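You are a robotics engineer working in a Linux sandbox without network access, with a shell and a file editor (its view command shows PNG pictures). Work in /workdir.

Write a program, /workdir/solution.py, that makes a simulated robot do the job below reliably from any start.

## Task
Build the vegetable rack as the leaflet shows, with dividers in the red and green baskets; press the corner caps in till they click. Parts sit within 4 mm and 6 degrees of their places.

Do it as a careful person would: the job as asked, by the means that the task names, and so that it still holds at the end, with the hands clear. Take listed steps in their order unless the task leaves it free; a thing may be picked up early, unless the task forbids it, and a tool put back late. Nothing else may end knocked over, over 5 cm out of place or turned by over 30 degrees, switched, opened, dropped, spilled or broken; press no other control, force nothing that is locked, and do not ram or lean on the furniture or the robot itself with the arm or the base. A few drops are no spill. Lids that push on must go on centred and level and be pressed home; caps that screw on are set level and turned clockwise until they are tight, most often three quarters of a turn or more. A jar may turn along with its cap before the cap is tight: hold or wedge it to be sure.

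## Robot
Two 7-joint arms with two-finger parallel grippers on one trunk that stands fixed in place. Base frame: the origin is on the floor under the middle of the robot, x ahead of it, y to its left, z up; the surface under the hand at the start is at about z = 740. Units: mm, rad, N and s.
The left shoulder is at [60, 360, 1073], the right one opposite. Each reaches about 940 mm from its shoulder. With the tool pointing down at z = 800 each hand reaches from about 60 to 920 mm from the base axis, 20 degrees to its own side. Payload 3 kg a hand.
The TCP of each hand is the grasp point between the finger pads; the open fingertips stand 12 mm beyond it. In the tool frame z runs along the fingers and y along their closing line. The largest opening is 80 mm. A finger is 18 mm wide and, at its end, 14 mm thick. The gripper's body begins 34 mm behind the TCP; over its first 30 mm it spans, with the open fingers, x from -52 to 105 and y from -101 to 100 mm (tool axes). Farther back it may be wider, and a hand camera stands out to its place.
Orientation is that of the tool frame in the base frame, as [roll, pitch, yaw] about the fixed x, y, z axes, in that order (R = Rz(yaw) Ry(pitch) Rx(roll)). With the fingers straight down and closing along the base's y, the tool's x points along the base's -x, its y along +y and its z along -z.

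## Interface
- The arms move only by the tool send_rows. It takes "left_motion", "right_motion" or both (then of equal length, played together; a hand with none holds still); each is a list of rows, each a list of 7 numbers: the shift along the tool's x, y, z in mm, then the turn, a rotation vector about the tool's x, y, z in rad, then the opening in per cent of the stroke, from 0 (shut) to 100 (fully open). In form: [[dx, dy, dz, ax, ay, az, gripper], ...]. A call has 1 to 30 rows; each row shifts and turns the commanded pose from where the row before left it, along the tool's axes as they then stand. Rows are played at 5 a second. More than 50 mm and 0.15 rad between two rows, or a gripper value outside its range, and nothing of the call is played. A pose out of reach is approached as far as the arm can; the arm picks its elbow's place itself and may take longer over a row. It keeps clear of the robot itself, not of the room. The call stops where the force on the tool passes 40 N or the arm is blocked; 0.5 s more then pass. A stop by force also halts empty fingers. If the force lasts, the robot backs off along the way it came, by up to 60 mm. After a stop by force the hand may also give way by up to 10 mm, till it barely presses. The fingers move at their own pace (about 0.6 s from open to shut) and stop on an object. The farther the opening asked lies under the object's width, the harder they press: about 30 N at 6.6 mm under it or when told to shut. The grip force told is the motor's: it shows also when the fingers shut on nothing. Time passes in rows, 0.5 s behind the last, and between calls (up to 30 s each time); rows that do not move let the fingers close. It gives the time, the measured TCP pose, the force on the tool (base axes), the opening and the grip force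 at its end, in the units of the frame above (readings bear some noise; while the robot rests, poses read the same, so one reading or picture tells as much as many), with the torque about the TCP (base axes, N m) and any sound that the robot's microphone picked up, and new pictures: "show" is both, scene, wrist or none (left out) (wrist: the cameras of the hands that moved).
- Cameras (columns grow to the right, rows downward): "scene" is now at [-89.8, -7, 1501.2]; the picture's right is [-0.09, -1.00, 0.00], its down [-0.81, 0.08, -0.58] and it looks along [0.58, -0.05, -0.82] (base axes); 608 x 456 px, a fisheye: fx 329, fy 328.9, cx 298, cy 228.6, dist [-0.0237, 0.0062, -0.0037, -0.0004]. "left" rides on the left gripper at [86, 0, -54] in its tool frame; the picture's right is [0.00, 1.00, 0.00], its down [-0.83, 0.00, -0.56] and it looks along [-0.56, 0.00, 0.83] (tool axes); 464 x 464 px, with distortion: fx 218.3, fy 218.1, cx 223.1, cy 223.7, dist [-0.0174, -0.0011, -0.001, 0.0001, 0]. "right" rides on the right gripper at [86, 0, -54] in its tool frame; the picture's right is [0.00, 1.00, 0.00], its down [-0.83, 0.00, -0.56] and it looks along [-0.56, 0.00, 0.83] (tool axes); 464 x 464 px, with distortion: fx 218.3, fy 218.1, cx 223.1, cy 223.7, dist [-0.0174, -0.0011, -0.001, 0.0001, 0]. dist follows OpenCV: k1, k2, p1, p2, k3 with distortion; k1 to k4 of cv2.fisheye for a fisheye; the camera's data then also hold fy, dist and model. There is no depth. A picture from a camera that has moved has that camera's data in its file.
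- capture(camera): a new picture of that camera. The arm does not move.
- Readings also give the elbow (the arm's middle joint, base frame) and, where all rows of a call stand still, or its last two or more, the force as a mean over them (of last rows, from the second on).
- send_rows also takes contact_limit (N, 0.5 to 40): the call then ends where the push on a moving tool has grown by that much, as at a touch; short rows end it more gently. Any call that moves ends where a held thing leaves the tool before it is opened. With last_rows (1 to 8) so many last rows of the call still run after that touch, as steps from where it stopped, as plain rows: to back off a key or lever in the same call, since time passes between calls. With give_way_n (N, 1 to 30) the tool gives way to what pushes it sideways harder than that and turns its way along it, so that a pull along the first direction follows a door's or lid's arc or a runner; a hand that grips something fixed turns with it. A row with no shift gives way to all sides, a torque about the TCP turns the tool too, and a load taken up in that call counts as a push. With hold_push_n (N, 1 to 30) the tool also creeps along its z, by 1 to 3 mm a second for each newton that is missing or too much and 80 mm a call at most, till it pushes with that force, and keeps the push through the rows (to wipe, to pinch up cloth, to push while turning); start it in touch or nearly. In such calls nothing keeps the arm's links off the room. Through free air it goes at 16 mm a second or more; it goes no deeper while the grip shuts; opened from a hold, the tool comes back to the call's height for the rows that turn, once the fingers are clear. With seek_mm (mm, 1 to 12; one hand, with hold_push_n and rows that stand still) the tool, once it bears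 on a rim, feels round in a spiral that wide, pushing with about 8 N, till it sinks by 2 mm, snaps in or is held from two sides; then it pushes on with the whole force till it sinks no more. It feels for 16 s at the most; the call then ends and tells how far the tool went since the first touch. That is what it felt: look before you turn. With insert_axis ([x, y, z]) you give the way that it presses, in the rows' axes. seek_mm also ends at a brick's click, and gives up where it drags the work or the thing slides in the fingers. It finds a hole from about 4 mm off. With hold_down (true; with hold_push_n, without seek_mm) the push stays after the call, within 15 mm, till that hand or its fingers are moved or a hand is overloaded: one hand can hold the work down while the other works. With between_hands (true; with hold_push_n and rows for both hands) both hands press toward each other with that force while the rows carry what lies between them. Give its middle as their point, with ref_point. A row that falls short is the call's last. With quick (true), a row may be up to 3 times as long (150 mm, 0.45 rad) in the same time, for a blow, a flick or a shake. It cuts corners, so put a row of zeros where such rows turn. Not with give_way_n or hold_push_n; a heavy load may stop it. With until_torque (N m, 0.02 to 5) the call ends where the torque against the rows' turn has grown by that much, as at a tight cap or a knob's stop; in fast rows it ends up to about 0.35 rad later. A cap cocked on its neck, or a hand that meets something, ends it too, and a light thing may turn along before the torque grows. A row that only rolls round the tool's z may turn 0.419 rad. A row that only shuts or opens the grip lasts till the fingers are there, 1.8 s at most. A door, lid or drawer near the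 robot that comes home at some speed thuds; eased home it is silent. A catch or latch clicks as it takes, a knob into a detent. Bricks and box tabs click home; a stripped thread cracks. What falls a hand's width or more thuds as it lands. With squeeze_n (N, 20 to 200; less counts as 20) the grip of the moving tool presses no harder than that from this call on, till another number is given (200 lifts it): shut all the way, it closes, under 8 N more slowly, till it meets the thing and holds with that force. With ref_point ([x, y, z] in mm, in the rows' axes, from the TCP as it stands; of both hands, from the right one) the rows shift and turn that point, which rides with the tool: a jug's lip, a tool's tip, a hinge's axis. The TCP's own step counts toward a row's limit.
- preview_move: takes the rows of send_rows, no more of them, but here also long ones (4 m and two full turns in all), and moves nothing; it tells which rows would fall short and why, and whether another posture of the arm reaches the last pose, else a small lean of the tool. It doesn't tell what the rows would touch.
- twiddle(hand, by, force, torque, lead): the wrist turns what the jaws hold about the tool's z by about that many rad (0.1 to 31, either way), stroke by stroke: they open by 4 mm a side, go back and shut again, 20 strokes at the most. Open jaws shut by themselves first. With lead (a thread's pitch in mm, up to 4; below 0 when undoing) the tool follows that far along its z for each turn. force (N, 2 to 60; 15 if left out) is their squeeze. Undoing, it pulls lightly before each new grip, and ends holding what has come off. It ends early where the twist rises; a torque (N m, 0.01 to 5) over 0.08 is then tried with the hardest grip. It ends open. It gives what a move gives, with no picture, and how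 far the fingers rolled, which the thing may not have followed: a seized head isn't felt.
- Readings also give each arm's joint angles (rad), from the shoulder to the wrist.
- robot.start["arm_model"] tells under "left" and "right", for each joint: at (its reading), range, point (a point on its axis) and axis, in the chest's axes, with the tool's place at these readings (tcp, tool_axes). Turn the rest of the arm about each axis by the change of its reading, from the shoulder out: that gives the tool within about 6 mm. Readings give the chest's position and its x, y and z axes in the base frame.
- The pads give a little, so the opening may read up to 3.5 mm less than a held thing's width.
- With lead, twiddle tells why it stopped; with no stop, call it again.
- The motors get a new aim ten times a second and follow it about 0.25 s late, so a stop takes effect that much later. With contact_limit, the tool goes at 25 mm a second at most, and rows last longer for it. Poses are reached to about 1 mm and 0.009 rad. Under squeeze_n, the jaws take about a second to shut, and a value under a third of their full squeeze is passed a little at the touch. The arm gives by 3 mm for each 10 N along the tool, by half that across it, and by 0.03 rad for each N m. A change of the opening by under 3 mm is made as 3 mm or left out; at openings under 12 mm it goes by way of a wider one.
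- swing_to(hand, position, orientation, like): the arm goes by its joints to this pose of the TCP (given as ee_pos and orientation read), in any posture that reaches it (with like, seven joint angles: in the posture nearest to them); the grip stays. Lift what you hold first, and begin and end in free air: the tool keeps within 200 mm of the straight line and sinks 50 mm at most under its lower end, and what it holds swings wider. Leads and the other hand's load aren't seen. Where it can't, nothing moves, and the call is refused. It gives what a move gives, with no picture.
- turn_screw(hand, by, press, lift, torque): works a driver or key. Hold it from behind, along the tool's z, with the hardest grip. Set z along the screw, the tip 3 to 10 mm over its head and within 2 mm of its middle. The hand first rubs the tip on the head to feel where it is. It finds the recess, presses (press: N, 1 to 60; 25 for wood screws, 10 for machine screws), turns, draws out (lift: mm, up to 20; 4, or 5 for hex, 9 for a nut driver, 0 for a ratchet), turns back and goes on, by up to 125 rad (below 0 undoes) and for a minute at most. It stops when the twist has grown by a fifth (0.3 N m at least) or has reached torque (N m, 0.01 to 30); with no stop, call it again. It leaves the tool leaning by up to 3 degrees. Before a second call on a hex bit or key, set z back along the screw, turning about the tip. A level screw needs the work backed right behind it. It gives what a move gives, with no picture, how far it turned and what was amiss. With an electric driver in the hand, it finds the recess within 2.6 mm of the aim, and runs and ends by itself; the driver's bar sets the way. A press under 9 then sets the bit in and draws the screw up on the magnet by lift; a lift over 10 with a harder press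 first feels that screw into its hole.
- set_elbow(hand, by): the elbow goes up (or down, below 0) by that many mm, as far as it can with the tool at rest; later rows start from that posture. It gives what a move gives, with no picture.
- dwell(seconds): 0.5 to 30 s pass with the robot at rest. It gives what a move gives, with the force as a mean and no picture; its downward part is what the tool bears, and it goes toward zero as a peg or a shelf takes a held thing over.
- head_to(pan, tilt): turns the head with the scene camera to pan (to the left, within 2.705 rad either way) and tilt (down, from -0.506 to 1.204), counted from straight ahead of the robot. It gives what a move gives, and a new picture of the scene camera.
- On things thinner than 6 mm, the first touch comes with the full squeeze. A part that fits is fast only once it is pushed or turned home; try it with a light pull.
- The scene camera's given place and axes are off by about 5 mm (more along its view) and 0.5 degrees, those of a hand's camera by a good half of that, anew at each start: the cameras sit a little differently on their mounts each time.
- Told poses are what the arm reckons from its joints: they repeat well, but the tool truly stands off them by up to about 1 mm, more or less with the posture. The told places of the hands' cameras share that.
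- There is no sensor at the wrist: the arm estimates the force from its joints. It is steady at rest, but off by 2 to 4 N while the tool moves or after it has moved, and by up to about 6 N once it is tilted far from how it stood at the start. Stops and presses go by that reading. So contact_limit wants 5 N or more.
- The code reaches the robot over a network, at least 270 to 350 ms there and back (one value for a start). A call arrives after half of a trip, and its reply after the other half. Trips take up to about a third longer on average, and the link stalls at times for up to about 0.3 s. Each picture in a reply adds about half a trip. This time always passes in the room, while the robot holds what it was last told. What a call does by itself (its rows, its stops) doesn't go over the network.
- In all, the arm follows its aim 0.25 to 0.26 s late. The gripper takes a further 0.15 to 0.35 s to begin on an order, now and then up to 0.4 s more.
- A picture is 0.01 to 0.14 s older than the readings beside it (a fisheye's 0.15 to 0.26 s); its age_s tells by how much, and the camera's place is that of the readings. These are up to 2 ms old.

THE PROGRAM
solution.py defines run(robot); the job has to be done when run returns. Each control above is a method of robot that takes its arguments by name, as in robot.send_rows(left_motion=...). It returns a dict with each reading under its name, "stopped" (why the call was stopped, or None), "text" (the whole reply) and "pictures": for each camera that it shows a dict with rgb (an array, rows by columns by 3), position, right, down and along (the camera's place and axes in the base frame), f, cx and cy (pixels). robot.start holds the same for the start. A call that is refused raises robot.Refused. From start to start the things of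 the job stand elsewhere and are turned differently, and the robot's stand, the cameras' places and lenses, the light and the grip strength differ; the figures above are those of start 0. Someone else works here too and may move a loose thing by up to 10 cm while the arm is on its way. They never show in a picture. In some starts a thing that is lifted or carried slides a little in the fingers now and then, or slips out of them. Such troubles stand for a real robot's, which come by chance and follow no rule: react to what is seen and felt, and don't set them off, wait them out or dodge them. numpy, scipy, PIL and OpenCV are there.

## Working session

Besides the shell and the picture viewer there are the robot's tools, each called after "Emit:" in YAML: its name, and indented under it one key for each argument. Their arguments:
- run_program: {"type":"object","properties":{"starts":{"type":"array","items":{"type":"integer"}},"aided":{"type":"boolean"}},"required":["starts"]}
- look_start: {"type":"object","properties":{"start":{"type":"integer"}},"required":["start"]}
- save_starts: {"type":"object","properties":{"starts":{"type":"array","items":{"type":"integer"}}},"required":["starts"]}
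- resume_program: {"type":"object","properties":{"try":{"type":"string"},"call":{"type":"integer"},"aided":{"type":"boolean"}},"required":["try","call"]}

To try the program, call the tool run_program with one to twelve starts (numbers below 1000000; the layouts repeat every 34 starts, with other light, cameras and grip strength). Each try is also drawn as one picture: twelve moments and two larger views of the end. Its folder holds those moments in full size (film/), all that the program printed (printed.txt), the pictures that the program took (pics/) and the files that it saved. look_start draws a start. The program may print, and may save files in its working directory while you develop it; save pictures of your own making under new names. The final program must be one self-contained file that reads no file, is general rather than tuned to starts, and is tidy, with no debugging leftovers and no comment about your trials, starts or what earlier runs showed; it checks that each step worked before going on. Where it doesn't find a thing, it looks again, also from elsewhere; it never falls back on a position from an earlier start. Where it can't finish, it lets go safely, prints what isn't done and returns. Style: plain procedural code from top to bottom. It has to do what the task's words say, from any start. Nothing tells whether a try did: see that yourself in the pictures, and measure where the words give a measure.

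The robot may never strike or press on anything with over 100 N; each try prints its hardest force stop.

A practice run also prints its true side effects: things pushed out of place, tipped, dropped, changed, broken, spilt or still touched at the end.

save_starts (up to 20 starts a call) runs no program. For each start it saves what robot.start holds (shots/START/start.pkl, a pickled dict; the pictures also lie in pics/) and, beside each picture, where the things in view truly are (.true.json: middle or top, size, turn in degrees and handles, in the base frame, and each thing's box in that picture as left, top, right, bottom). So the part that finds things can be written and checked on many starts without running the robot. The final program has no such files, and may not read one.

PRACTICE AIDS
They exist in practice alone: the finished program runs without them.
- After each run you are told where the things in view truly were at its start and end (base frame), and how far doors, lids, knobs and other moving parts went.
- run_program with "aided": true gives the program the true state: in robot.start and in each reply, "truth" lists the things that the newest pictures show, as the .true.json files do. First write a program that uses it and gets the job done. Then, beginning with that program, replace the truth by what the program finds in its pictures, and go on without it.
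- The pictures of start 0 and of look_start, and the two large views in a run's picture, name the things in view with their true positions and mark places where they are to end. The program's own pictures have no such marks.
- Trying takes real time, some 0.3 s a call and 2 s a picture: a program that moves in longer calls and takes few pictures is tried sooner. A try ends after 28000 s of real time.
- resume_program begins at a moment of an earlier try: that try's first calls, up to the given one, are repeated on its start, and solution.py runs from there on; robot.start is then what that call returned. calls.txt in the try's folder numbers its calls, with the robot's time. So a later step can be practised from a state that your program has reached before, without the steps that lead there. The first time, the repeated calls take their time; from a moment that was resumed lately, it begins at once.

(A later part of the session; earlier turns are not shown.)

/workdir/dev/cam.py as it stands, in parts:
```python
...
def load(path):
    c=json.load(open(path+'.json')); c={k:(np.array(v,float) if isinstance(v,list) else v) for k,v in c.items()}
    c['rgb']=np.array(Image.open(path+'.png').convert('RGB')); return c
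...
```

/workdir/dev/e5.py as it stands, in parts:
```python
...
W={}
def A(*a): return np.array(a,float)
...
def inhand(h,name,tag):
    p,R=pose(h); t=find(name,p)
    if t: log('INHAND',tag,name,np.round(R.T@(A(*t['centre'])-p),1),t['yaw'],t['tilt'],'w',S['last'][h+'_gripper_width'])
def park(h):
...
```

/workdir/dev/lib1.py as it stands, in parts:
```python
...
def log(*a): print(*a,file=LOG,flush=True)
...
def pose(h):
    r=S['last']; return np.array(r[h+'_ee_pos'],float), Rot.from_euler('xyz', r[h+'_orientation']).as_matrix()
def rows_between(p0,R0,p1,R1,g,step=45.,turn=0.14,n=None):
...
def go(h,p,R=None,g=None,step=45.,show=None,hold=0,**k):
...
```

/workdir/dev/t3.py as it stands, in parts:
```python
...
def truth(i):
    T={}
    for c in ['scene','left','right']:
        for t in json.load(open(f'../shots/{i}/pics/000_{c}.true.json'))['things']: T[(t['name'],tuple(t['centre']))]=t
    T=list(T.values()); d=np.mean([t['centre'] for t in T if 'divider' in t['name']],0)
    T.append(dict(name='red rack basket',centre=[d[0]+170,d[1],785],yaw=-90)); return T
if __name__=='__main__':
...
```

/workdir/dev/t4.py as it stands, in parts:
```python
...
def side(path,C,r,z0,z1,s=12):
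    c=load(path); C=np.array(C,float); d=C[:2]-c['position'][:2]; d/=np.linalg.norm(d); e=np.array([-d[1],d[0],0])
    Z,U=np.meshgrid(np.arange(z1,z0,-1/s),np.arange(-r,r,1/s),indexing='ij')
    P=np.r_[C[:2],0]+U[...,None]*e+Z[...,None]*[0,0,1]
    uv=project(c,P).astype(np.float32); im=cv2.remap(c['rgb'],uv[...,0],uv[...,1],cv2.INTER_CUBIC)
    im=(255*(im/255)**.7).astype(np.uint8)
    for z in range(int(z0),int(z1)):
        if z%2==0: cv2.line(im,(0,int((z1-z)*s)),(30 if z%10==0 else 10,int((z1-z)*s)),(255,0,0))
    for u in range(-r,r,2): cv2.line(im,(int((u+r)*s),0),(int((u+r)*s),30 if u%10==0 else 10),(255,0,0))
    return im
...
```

View /workdir/v/a.png

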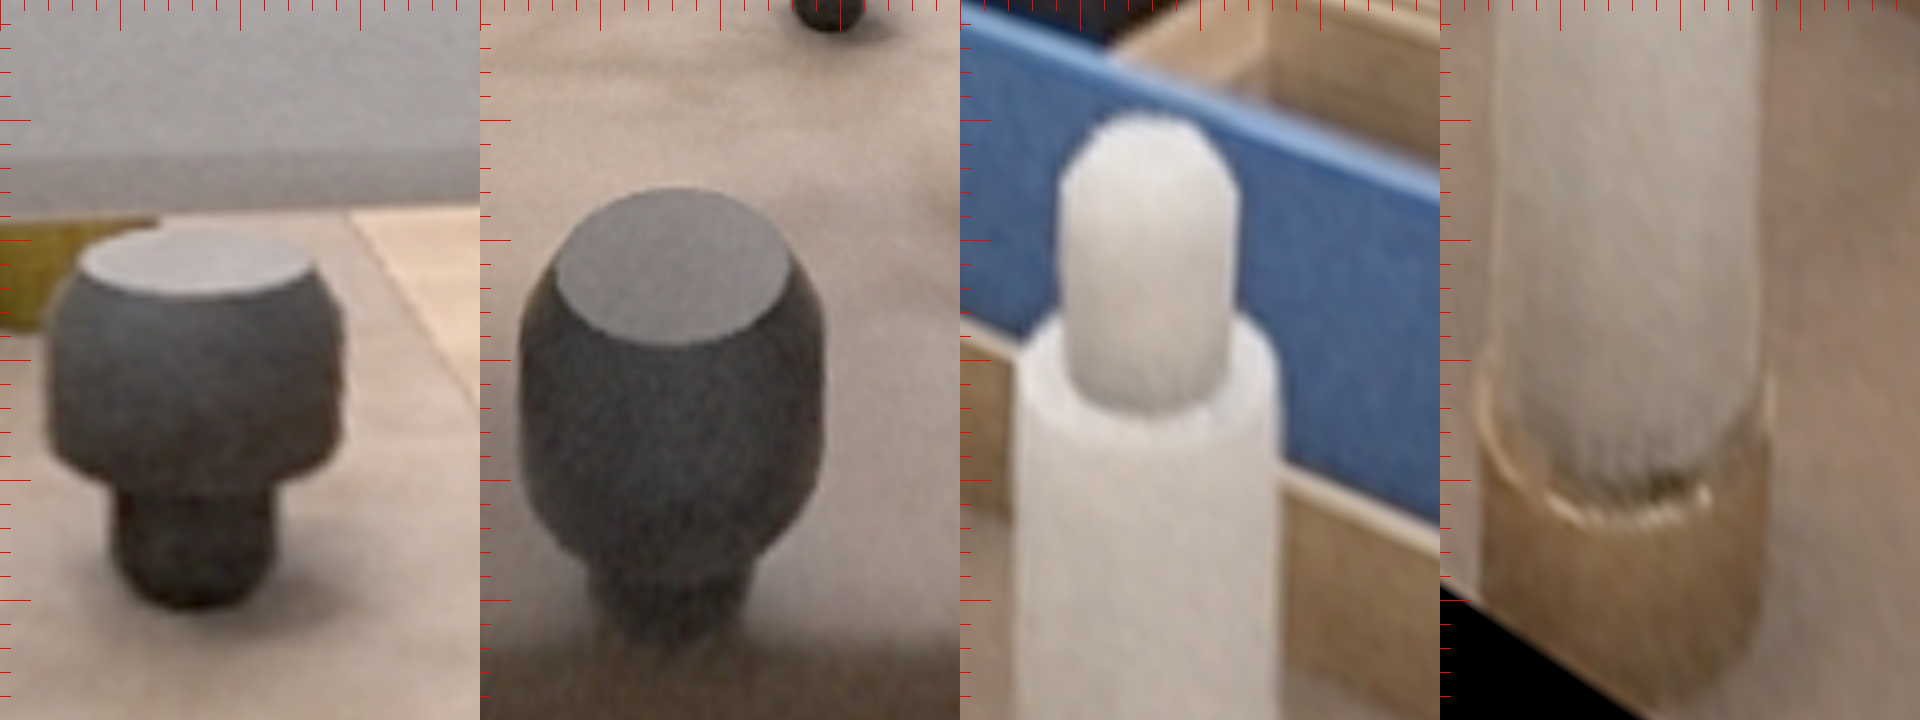

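```bash
cd /workdir/dev && cat > a_shapes.py <<'EOF'
"""Build the vegetable rack: dividers, posts, baskets and caps in the leaflet's order.

Poses are 4x4 matrices in the base frame (mm, rad). Every part is found by matching a
model of its edges to the pictures, and looked at again before it is gripped, while it
is held over its place, and after it has been let go.
"""
import itertools

import cv2
import numpy as np
from scipy.spatial.transform import Rotation

# ---------------------------------------------------------------- the kit's measures

TABLE = 740.0
BOARD = 752.0
RED_RIM = 810.0
BASKET_HEIGHT = 50.0
BASKET_FLOOR = 46.0
WALL = (111.2, 66.2)
SOCKETS = [(sx * 103.0, sy * 58.0) for sx in (-1, 1) for sy in (-1, 1)]
SLOTS = (-36.3, 36.3)
POST_BODY = 60.0
DIVIDER_HALF = (63.5, 2.0, 28.0)
POST_PROFILE = [(0, -48), (5, -48), (7.4, -44), (7.4, -30), (11, -30),
                (11, 30), (7.4, 30), (7.4, 44), (5, 48), (0, 48)]
CAP_PROFILE = [(0, -12), (4.8, -12), (7, -8.5), (7, 0), (12.5, 0), (12.5, 10), (9.7, 15), (0, 15)]
BASKETS = ("red", "yellow", "green")

X, Y, Z = np.eye(3)


# ---------------------------------------------------------------- poses

def pose(position=(0, 0, 0), turn=(0, 0, 0)):
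    T = np.eye(4)
    T[:3, :3] = Rotation.from_rotvec(np.array(turn, float)).as_matrix()
    T[:3, 3] = position
    return T


def inverse(T):
    out = np.eye(4)
    out[:3, :3] = T[:3, :3].T
    out[:3, 3] = -T[:3, 3] @ T[:3, :3]
    return out


def apply(T, points):
    return np.asarray(points, float) @ T[:3, :3].T + T[:3, 3]


def shifted(T, by):
    return pose(by) @ T


def turn_of(T):
    return Rotation.from_matrix(T[:3, :3]).as_rotvec()


def unit(v):
    return v / np.maximum(np.linalg.norm(v, axis=-1, keepdims=True), 1e-9)


def distance(A, B):
    return np.linalg.norm(A[:3, 3] - B[:3, 3])


def grid(*axes):
    return np.array(list(itertools.product(*axes)), float)


def span(reach, step):
    count = int(round(reach / step))
    return np.arange(-count, count + 1) * step


def box(x0, x1, y0, y1, z0, z1):
    return np.sort(np.array([[x0, y0, z0], [x1, y1, z1]], float), axis=0)


def box_points(corners, step):
    """Points on the faces of a box."""
    points = grid(*[np.linspace(a, b, int((b - a) / step) + 2) for a, b in corners.T])
    return points[np.isclose(points[:, None], corners).any(axis=(1, 2))]


# ---------------------------------------------------------------- shapes
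# An edge sample is (point, normal of one face, normal of the other, is it an outline).
# An outline shows where just one of its faces looks at the camera; a crease always shows.

def crease(point, face, outward):
    return point, face + 0.01 * outward, -face + 0.01 * outward, False


def lathe_edges(profile, centre=(0, 0, 0), facets=32, step=6.0):
    profile = np.array(profile, float)
    runs = np.diff(profile, axis=0)
    slopes = unit(runs[:, ::-1] * [1, -1])
    edges = []
    for angle in np.arange(facets) * 2 * np.pi / facets:
        out, left, right = [np.array([np.cos(angle + d), np.sin(angle + d), 0])
                            for d in (0, np.pi / facets, -np.pi / facets)]
        for k, (run, (nr, nz)) in enumerate(zip(runs, slopes)):
            count = int(np.ceil(abs(run[1]) / step))
            for r, z in profile[k] + run * (np.arange(count)[:, None] + 0.5) / max(count, 1):
                edges.append((centre + r * out + z * Z, nr * left + nz * Z, nr * right + nz * Z, True))
            if k and runs[k - 1, 0] * run[1] > runs[k - 1, 1] * run[0]:
                (r, z), (pr, pz) = profile[k], slopes[k - 1]
                edges.append((centre + r * out + z * Z, pr * out + pz * Z, nr * out + nz * Z, True))
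    return edges


def circle_creases(radius, centre, inward=False, count=24):
    outs = [np.array([np.cos(a), np.sin(a), 0]) for a in np.arange(count) * 2 * np.pi / count]
    return [crease(centre + radius * out, Z, -out if inward else out) for out in outs]


def make_shape(edges, boxes, cloud):
    points, first, second, outline = (np.array(column) for column in zip(*edges))
    return dict(points=points, first=first, second=second, outline=outline,
                boxes=np.array(boxes), cloud=np.unique(np.round(cloud), axis=0))


def lathe_shape(profile, creases=()):
    boxes = [box(-0.7 * r0, 0.7 * r0, -0.7 * r0, 0.7 * r0, z0, z1)
             for (r0, z0), (r1, z1) in zip(profile, profile[1:]) if r0 == r1]
    cloud = [edge[0] for edge in lathe_edges(profile, facets=12, step=8.0)]
    return make_shape(lathe_edges(profile) + list(creases), boxes, cloud)


def divider_shape():
    half = np.array(DIVIDER_HALF)
    edges = []
    for along, a, b in ((0, 1, 2), (2, 0, 1), (1, 2, 0)):
        stations = span(half[along] - 4, 5.0) if along != 1 else span(0.8, 0.4)
        for sa, sb, s in grid((-1, 1), (-1, 1), stations):
            na, nb = sa * np.eye(3)[a], sb * np.eye(3)[b]
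            point = s * np.eye(3)[along] + (half[a] - 0.2) * na + (half[b] - 0.2) * nb
            edges.append((point, na, nb, True))
    solid = np.array([-half, half])
    return make_shape(edges, [solid * [0.99, 0.8, 0.98]], box_points(solid, 8.0))


def basket_shape():
    """The origin is in the middle of the rim, x runs along the long walls."""
    low = -BASKET_HEIGHT
    edges, boxes = [], [box(-110, 110, -65, 65, low + 0.5, -BASKET_FLOOR - 0.5)]
    for x, y in SOCKETS:
        centre = np.array([x, y, 0])
        tube = lathe_edges([(0, low), (12, low), (12, 0), (0, 0)], centre, step=12.0)
        edges += [edge for edge in tube if ((edge[0] - centre)[:2] * np.sign([x, y])).max() > 9]
        edges += circle_creases(8.9, centre, inward=True) + circle_creases(11.9, centre)
        boxes.append(box(x - 8.4, x + 8.4, y - 8.4, y + 8.4, low + 0.5, -1))
    for s in (-1, 1):
        for out, along, middle, reach in ((s * X, Y, WALL[0], 42), (s * Y, X, WALL[1], 84)):
            for station in span(reach, 7.0):
                top = middle * out + station * along
                edges += [(top + 1.7 * out, Z, out, True), (top + 1.7 * out + low * Z, -Z, out, True),
                          crease(top + 1.7 * out, Z, out), crease(top - 1.7 * out, Z, -out)]
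            ends = [(middle + d) * out + d * (reach + 6) * along for d in (-1, 1)]
            boxes.append(np.sort([ends[0] + (low + 0.5) * Z, ends[1] - Z], axis=0))
    for i, j in grid(range(-7, 8), range(-3, 4)):
        for side in (X, -X, Y, -Y):
            edges.append((np.array([12 * i, 12.57 * j, -BASKET_FLOOR]) + side * [2.9, 3.1, 0], Z, -side, True))
    cloud = [box_points(solid, 9.0) for solid in boxes] + [[edge[0] for edge in edges if not edge[3]]]
    return make_shape(edges, boxes, np.vstack(cloud))


SHAPES = dict.fromkeys(BASKETS, basket_shape())
SHAPES["post"] = lathe_shape(POST_PROFILE, circle_creases(11, 30 * Z))
SHAPES["cap"] = lathe_shape(CAP_PROFILE, circle_creases(9.7, 15 * Z, count=40))
SHAPES["divider"] = divider_shape()


def finger_boxes(width):
    gap = width / 2
    return [box(-9, 9, s * gap, s * (gap + 14), -6, 12) for s in (-1, 1)] + \
           [box(-10, 10, s * (gap + 6), s * (gap + 20), -20, -6) for s in (-1, 1)] + \
           [box(-11, 11, s * (gap + 8), s * (gap + 27), -34, -20) for s in (-1, 1)]


HAND_BOXES = [box(-18, 18, -101, 101, -100, -34), box(-24, 24, -101, 101, -100, -44),
              box(-53, 70, -18, 18, -95, -62), box(-53, -24, -18, 18, -90, -44),
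              box(68, 106, -18, 18, -85, -46), box(-45, 45, -45, 45, -290, -80),
              box(-75, 45, -75, 75, -155, -105)]


EOF
cat > b_vision.py <<'EOF'
# ---------------------------------------------------------------- pictures

# Weights on log red, green and blue that set a kind off from its surroundings,
# and the step in that sum which counts as a clear outline.
CONTRAST = dict(red=((1, -1, 0), 0.3), yellow=((0, 1, -1), 0.25), green=((-1, 1, 0), 0.25),
                divider=((-1, 0, 1), 0.4), post=((-0.3, 0, 1), 0.22), cap=((-1, 0, 0.4), 0.3))


def make_view(picture, mount=np.eye(4), tool=None, width=0.0):
    """A picture with its camera's pose; for a hand's camera, also which pixels the hand hides."""
    camera = np.eye(4)
    axes = np.column_stack([picture["right"], picture["down"], picture["along"]])
    camera[:3, :3] = Rotation.from_matrix(axes).as_matrix()
    camera[:3, 3] = picture["position"]
    rgb = picture["rgb"].astype(np.float32)
    view = dict(rgb=rgb, log=np.log(rgb + 10), camera=camera @ mount, tool=tool, layers={},
                f=np.array([picture["f"], picture["fy"]]), centre=np.array([picture["cx"], picture["cy"]]),
                dist=np.array(picture["dist"], float), fisheye=picture["model"] == "fisheye")
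    clear = np.zeros(rgb.shape[:2], np.uint8)
    clear[3:-3, 3:-3] = 1
    if tool is not None:
        for solid in finger_boxes(width) + [box(-17, 17, -101, 101, -35, -34)]:
            corners = project(view, apply(tool, grid(*solid.T)))
            cv2.fillConvexPoly(clear, cv2.convexHull(np.round(corners).astype(np.int32)), 0)
        clear[int(corners[:, 1].min()):] = 0
    view["clear"] = cv2.erode(clear, np.ones((5, 5), np.uint8)).astype(np.float32)
    return view


def project(view, points):
    x, y, z = np.moveaxis(apply(inverse(view["camera"]), points), -1, 0)
    k = view["dist"]
    if view["fisheye"]:
        r = np.hypot(x, y) + 1e-9
        angle = np.arctan2(r, z)
        scale = angle * np.polyval([k[3], k[2], k[1], k[0], 1], angle ** 2) / r
        u, v = x * scale, y * scale
    else:
        z = np.maximum(z, 0.4 * np.hypot(x, y) + 1e-6)
        x, y = x / z, y / z
        r2 = x * x + y * y
        scale = np.polyval([k[4], k[1], k[0], 1], r2)
        u = x * scale + 2 * k[2] * x * y + k[3] * (r2 + 2 * x * x)
        v = y * scale + 2 * k[3] * x * y + k[2] * (r2 + 2 * y * y)
    return np.stack([u, v], axis=-1) * view["f"] + view["centre"]


def sample(image, pixels):
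    """The image's values at these pixels, zero outside it."""
    flat = pixels.reshape(-1, 2).astype(np.float32)
    padded = np.resize(flat, (len(flat) // 1000 + 1, 1000, 2))
    values = cv2.remap(image, padded, None, cv2.INTER_LINEAR)
    return values.reshape(-1, *image.shape[2:])[:len(flat)].reshape(pixels.shape[:-1] + image.shape[2:])


def layers(view, kind):
    """For one kind: its contrast channel, and how well each pixel has its colour."""
    if kind not in view["layers"]:
        smooth = cv2.GaussianBlur(view["rgb"], (0, 0), 0.7)
        hue, sat, value = np.moveaxis(cv2.cvtColor(smooth / 255, cv2.COLOR_RGB2HSV), -1, 0)
        wood = (hue > 16) & (hue < 38) & (sat > 0.2) & (value > 0.15)
        wood_hue, wood_value = (np.median(hue[wood]), np.median(value[wood])) if wood.sum() > 500 else (30, 0.5)
        red, green, blue = np.moveaxis(np.log(smooth + 10), -1, 0)
        grey = (abs(green - (red + blue) / 2) < 0.13) & (red - blue > -0.3) & (red - blue < 0.42)
        mask = dict(red=((hue < 13) | (hue > 340)) & (sat > 0.3),
                    yellow=(hue > wood_hue + 7) & (hue < 75) & (sat > 0.3),
                    green=(hue > 85) & (hue < 160) & (sat > 0.27),
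                    divider=(hue > 195) & (hue < 255) & (sat > 0.2),
                    post=grey & (value > 0.6 * wood_value),
                    cap=grey & (value < 1.05 * wood_value) | (value < 0.45 * wood_value) & (sat < 0.6))[kind]
        weights, step = CONTRAST[kind]
        view["layers"][kind] = view["log"] @ np.float32(weights) / step, mask.astype(np.float32)
    return view["layers"][kind]


# ---------------------------------------------------------------- matching shapes to pictures

def contours(view, kind, poses, chosen):
    """Of the chosen edge samples, those that show at each pose: pose number, sample, point, normal."""
    shape = SHAPES[kind]
    points, first, second = shape["points"][chosen], shape["first"][chosen], shape["second"][chosen]
    eyes = np.einsum("kji,kj->ki", poses[:, :3, :3], view["camera"][:3, 3] - poses[:, :3, 3])
    a = (points * first).sum(1) - eyes @ first.T
    b = (points * second).sum(1) - eyes @ second.T
    k, i = np.nonzero(a * b < 0)
    normals = unit(first[i] * abs(b[k, i])[:, None] + second[i] * abs(a[k, i])[:, None])
    turns = poses[k, :3, :3]
    return (k, chosen[i], np.einsum("kij,kj->ki", turns, points[i]) + poses[k, :3, 3],
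            np.einsum("kij,kj->ki", turns, normals))


def hidden(view, points, kind, T, grow):
    """Which points a part at T hides from the camera."""
    local = inverse(T)
    start = apply(local, points)[:, None]
    way = apply(local, view["camera"][:3, 3]) - start + 1e-9
    boxes = SHAPES[kind]["boxes"]
    a, b = (boxes[:, 0] - grow - start) / way, (boxes[:, 1] + grow - start) / way
    enter, leave = np.minimum(a, b).max(-1), np.maximum(a, b).min(-1)
    return ((enter < leave) & (leave > 0) & (enter < 1)).any(1)


def unhidden(view, points, others):
    shown = sample(view["clear"], project(view, points)) > 0.99
    for other in others:
        shown[shown] = ~hidden(view, points[shown], other["kind"], other["pose"], 3.0)
    return shown


def outline_scores(views, kind, poses, slack, others=(), grating=False):
    """For each pose, the share of its outline that the views bear out to within slack (mm)."""
    shape = SHAPES[kind]
    chosen = shape["outline"].copy()
    if kind in BASKETS and not grating:
        chosen &= shape["points"][:, 2] != -BASKET_FLOOR
    chosen = np.flatnonzero(chosen)
    total, seen, drawn = np.zeros((3, len(poses)))
    for view in views:
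        channel, mask = layers(view, kind)
        for first in range(0, len(poses), 1500):
            k, _, points, normals = contours(view, kind, poses[first:first + 1500], chosen)
            inner, outer = project(view, points - slack * normals), project(view, points + slack * normals)
            shown = unhidden(view, points, others)
            step = np.clip(sample(channel, inner) - sample(channel, outer), -0.5, 1)
            total += np.bincount(k + first, shown * np.minimum(step, step * sample(mask, inner)), len(poses))
            seen += np.bincount(k + first, shown, len(poses))
            drawn += np.bincount(k + first, None, len(poses))
    return total / np.maximum(seen, 0.45 * drawn / len(views) + 1)


def edge_offsets(view, kind, T, window, others):
    """The shape's visible edge samples, how many pixels off the picture's edges lie, and their clarity."""
    shape = SHAPES[kind]
    _, i, points, normals = contours(view, kind, T[None], np.arange(len(shape["points"])))
    shown = unhidden(view, points, others) & ~hidden(view, points + 0.3 * normals, kind, T, 0.0)
    i, points, normals = i[shown], points[shown], normals[shown]
    gain = view["f"][0] / np.linalg.norm(points - view["camera"][:3, 3], axis=1)
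    steps = span(window + 0.75, 0.25)
    pixels = project(view, points[:, None] + normals[:, None] * (steps / gain[:, None])[..., None])
    colour, channel = sample(view["rgb"], pixels), sample(layers(view, kind)[0], pixels)
    strength = np.linalg.norm(colour[:, 6:] - colour[:, :-6], axis=2) / (colour.mean((1, 2))[:, None] + 40)
    reversed_outline = shape["outline"][i, None] & (channel[:, 6:] - channel[:, :-6] > 0.1)
    strength[reversed_outline] *= 0.3
    steps = steps[3:-3]
    peak = np.zeros_like(strength)
    peak[:, 1:-1] = strength[:, 1:-1] * (strength[:, 1:-1] >= np.maximum(strength[:, 2:], strength[:, :-2]))
    best = (peak * np.exp(-0.5 * (steps / window) ** 2)).argmax(1)
    near = np.maximum(strength - 0.7 * peak[np.arange(len(best)), best][:, None], 0) \
        * (abs(steps - steps[best][:, None]) <= 1)
    offsets = (near * steps).sum(1) / (near.sum(1) + 1e-9)
    clarity = np.clip(peak[np.arange(len(best)), best] / 0.08 - 0.6, 0, 1)
    return points, normals * gain[:, None], offsets, clarity


def twist_rows(points, normals, T):
    """How far the edge samples move in the picture for a shift and turn in the frame T."""
    return np.hstack([normals @ T[:3, :3], np.cross(points - T[:3, 3], normals) @ T[:3, :3]])


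def robust_step(rows, offsets, clarity, window, freedom, gone):
    """The change that best explains the offsets; freedom is its expected size, gone what is used up."""
    step = np.zeros(len(freedom))
    for scale in (window, window / 2, window / 3):
        weights = clarity / (1 + ((offsets - rows @ step) / scale) ** 2) ** 2 / (0.5 + window / 2) ** 2
        step = np.linalg.solve((rows.T * weights) @ rows + np.diag(freedom ** -2.0),
                               (rows.T * weights) @ offsets - gone * freedom ** -2.0)
    return step


def refine(views, kind, T, freedom, others=(), axes=np.eye(4), windows=(4, 3, 2, 1.5, 1.5)):
    """Fit the pose to the pictures' edges. Returns it and the share of edge samples that agree."""
    freedom, gone = np.array(freedom, float), np.zeros(6)
    for window in windows:
        points, normals, offsets, clarity = (
            np.concatenate(column) for column in zip(*[edge_offsets(v, kind, T, window, others) for v in views]))
        pivot = axes.copy()
        pivot[:3, 3] = T[:3, 3]
        step = robust_step(twist_rows(points, normals, pivot), offsets, clarity, window, freedom, gone)
        T = pivot @ pose(step[:3], step[3:]) @ inverse(pivot) @ T
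        gone += step
    return T, (clarity * (abs(offsets) < 0.9)).sum() / max(len(offsets), 40)


def calibrate(views, kind, T):
    """From several views of one basket: the correction to the camera's mount, and the basket's pose."""
    mount = np.eye(4)
    told = [view["camera"] for view in views]
    freedom = np.array([3, 3, 3, 0.006, 0.006, 0.006] + [5, 5, 1, 0.003, 0.003, 0.05]
                       + [0.3, 0.3, 0.3, 0.001, 0.001, 0.001] * len(views), float)
    gone = np.zeros(len(freedom))
    for window in (5, 4, 3, 2, 1.5, 1.5):
        blocks = []
        for n, view in enumerate(views):
            view["camera"] = told[n] @ mount @ pose(*gone[12 + 6 * n:18 + 6 * n].reshape(2, 3))
            points, normals, offsets, clarity = edge_offsets(view, kind, T, window, ())
            rows = np.zeros((len(points), len(freedom)))
            rows[:, :6] = rows[:, 12 + 6 * n:18 + 6 * n] = -twist_rows(points, normals, view["camera"])
            rows[:, 6:12] = twist_rows(points, normals, T)
            blocks.append((rows, offsets, clarity))
        step = robust_step(*(np.concatenate(column) for column in zip(*blocks)), window, freedom, gone)
        mount, T = mount @ pose(step[:3], step[3:6]), T @ pose(step[6:9], step[9:12])
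        gone += step
    return mount, T, min((clarity * (abs(offsets) < 0.9)).mean() for _, offsets, clarity in blocks)


EOF
cat > tl.py <<'EOF'
import json,glob,pickle,os,time
from PIL import Image
for f in ('a_shapes.py','b_vision.py'): exec(open('/workdir/dev/'+f).read())
np.set_printoptions(precision=2,suppress=True,linewidth=170)
def loadpic(path):
    c=json.load(open(path+'.json')); c['rgb']=np.array(Image.open(path+'.png').convert('RGB')); return c
def toolpose(r,h):
    T=np.eye(4);T[:3,:3]=Rotation.from_euler('xyz',r[h+'_orientation']).as_matrix();T[:3,3]=r[h+'_ee_pos'];return T
def records(run):
    rec=pickle.load(open(run+'/rec.pkl','rb')); files=sorted(f[:-5] for f in glob.glob(run+'/pics/*.json'))[3:]
    assert len(files)==len(rec),(len(files),len(rec))
    for r,f in zip(rec,files): r['file']=f; r['cam']=f.split('_')[-1]
    return rec
def recview(r,mount=np.eye(4)):
    h=r['cam']; p=loadpic(r['file'])
    return make_view(p) if h=='scene' else make_view(p,mount,toolpose(r,h),r[h+'_gripper_width'])
def truth(i):
    T={}
    for c in ['scene','left','right']:
        for t in json.load(open(f'/workdir/shots/{i%34}/pics/000_{c}.true.json'))['things']: T[(t['name'],tuple(t['centre']))]=t
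    T=list(T.values()); d=np.mean([t['centre'] for t in T if 'divider' in t['name']],0)
    T.append(dict(name='red rack basket',centre=[d[0]+170,d[1],785],yaw=-90,tilt=0)); return T
def kindof(t):
    n=t['name']; return 'divider' if 'divider' in n else 'post' if 'post' in n else 'cap' if 'cap' in n else n.split()[0]
def truepose(t):
    k=kindof(t); c=np.array(t['centre'],float); y=np.radians(t['yaw'])
    if k in BASKETS: return pose(c+[0,0,25],[0,0,y])
    if k=='divider': return pose(c,[0,0,y+np.pi/2])
    if k=='cap': return pose(c-[0,0,1.5])
    return pose(c)
def draw(view,items,s=2,win=1.5):
    im=cv2.resize((view['rgb']*(0.6+0.4*view['clear'][...,None])).astype(np.uint8),None,fx=s,fy=s,interpolation=cv2.INTER_CUBIC)
    for kind,T in items:
        P,n,o,c=edge_offsets(view,kind,T,win,())
        for uv,oo,cc in zip(project(view,P),o,c):
            cv2.circle(im,tuple(np.round((uv+.5)*s-.5).astype(int)),1,(0,255,255) if abs(oo)<.9 and cc>.5 else (255,0,255),-1)
    return im
def sheet(ims,cols,out='/workdir/v/a.png'):
    h=max(i.shape[0] for i in ims);w=max(i.shape[1] for i in ims);W=np.zeros((h*((len(ims)+cols-1)//cols),w*cols,3),np.uint8)
    for k,i in enumerate(ims):W[(k//cols)*h:(k//cols)*h+i.shape[0],(k%cols)*w:(k%cols)*w+i.shape[1]]=i
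    Image.fromarray(W).save(out)
EOF
cat > t5.py <<'EOF'
from tl import *
M={}
for s in (1,2,6,10,11,14):
    rec=records(f'../runs/008_start{s}'); T0=truepose(truth(s)[-1])
    for h in('left','right'):
        V=[recview(r) for r in rec if r['tag']=='cal' and r['cam']==h]
        t=time.time(); m,T,q=calibrate(V,'red',T0@pose([1.5,-1.5,0],[0,0,.01]))
        M[s,h]=m
        e=inverse(T0)@T; print(s,h,'mount',m[:3,3],turn_of(m)*1000,'basket',T[:3,3]-T0[:3,3],turn_of(e)*1000,round(q,2),round(time.time()-t,2))
pickle.dump(M,open('mounts.pkl','wb'))
sheet([draw(v,[('red',T)]) for v in V[:2]],2)
EOF
python3 t5.py
```

```text
1 left mount [-1.46 -1.25  1.34] [ 1.12 -6.27 -1.98] basket [-3.17 -2.3   0.13] [-0.82  1.21 -3.28] 0.5 0.1
1 right mount [-1.85 -0.88 -2.28] [ 6.51 -3.4  -3.16] basket [ 0.27 -5.44 -0.33] [ 0.97  0.78 -1.55] 0.41 0.07
2 left mount [ 0.98 -1.72 -0.76] [ 1.48 -2.91 -1.16] basket [-0.18 -0.57 -0.46] [ 0.7  -0.36 -4.07] 0.93 0.08
2 right mount [0.11 0.46 0.58] [1.63 3.52 5.47] basket [ 0.99 -1.03  0.34] [-0.95 -2.25 -7.62] 0.77 0.08
6 left mount [-1.07  0.21  2.42] [10.83  1.09  0.63] basket [-0.55 -0.36  0.13] [ 0.07 -1.75  4.33] 0.42 0.08
6 right mount [-0.08 -1.26 -0.21] [-2.1  -4.18 -1.39] basket [ 1.04 -0.94 -1.14] [-0.41  0.47 -7.17] 0.8 0.07
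10 left mount [ 0.58 -0.4  -6.21] [ 0.68  5.62 -0.15] basket [-0.64  0.38 -0.64] [-1.52 -0.07 -0.68] 0.94 0.08
10 right mount [-0.45  0.44 -1.59] [-14.5    1.45  -0.6 ] basket [ 0.96 -0.95 -0.8 ] [-3.41  0.81  3.7 ] 0.6 0.07
11 left mount [-1.96  0.78 -0.49] [-1.11 -2.84  1.59] basket [-1.84 -2.28  0.38] [-1.34  0.64  4.49] 0.6 0.08
11 right mount [ 1.01 -2.47 -1.59] [-1.22  0.9  -0.18] basket [-2.81 -1.26 -0.36] [-1.52  0.15 -3.39] 0.53 0.08
14 left mount [-1.06 -0.86 -1.37] [ 7.26 -2.09 -0.19] basket [-0.02 -0.01 -0.05] [-1.   -2.45 -1.72] 0.79 0.07
14 right mount [1.3  1.28 1.45] [-4.91  1.61  0.93] basket [-0.71  0.25 -0.62] [-0.77 -0.71 -2.64] 0.9 0.07
```

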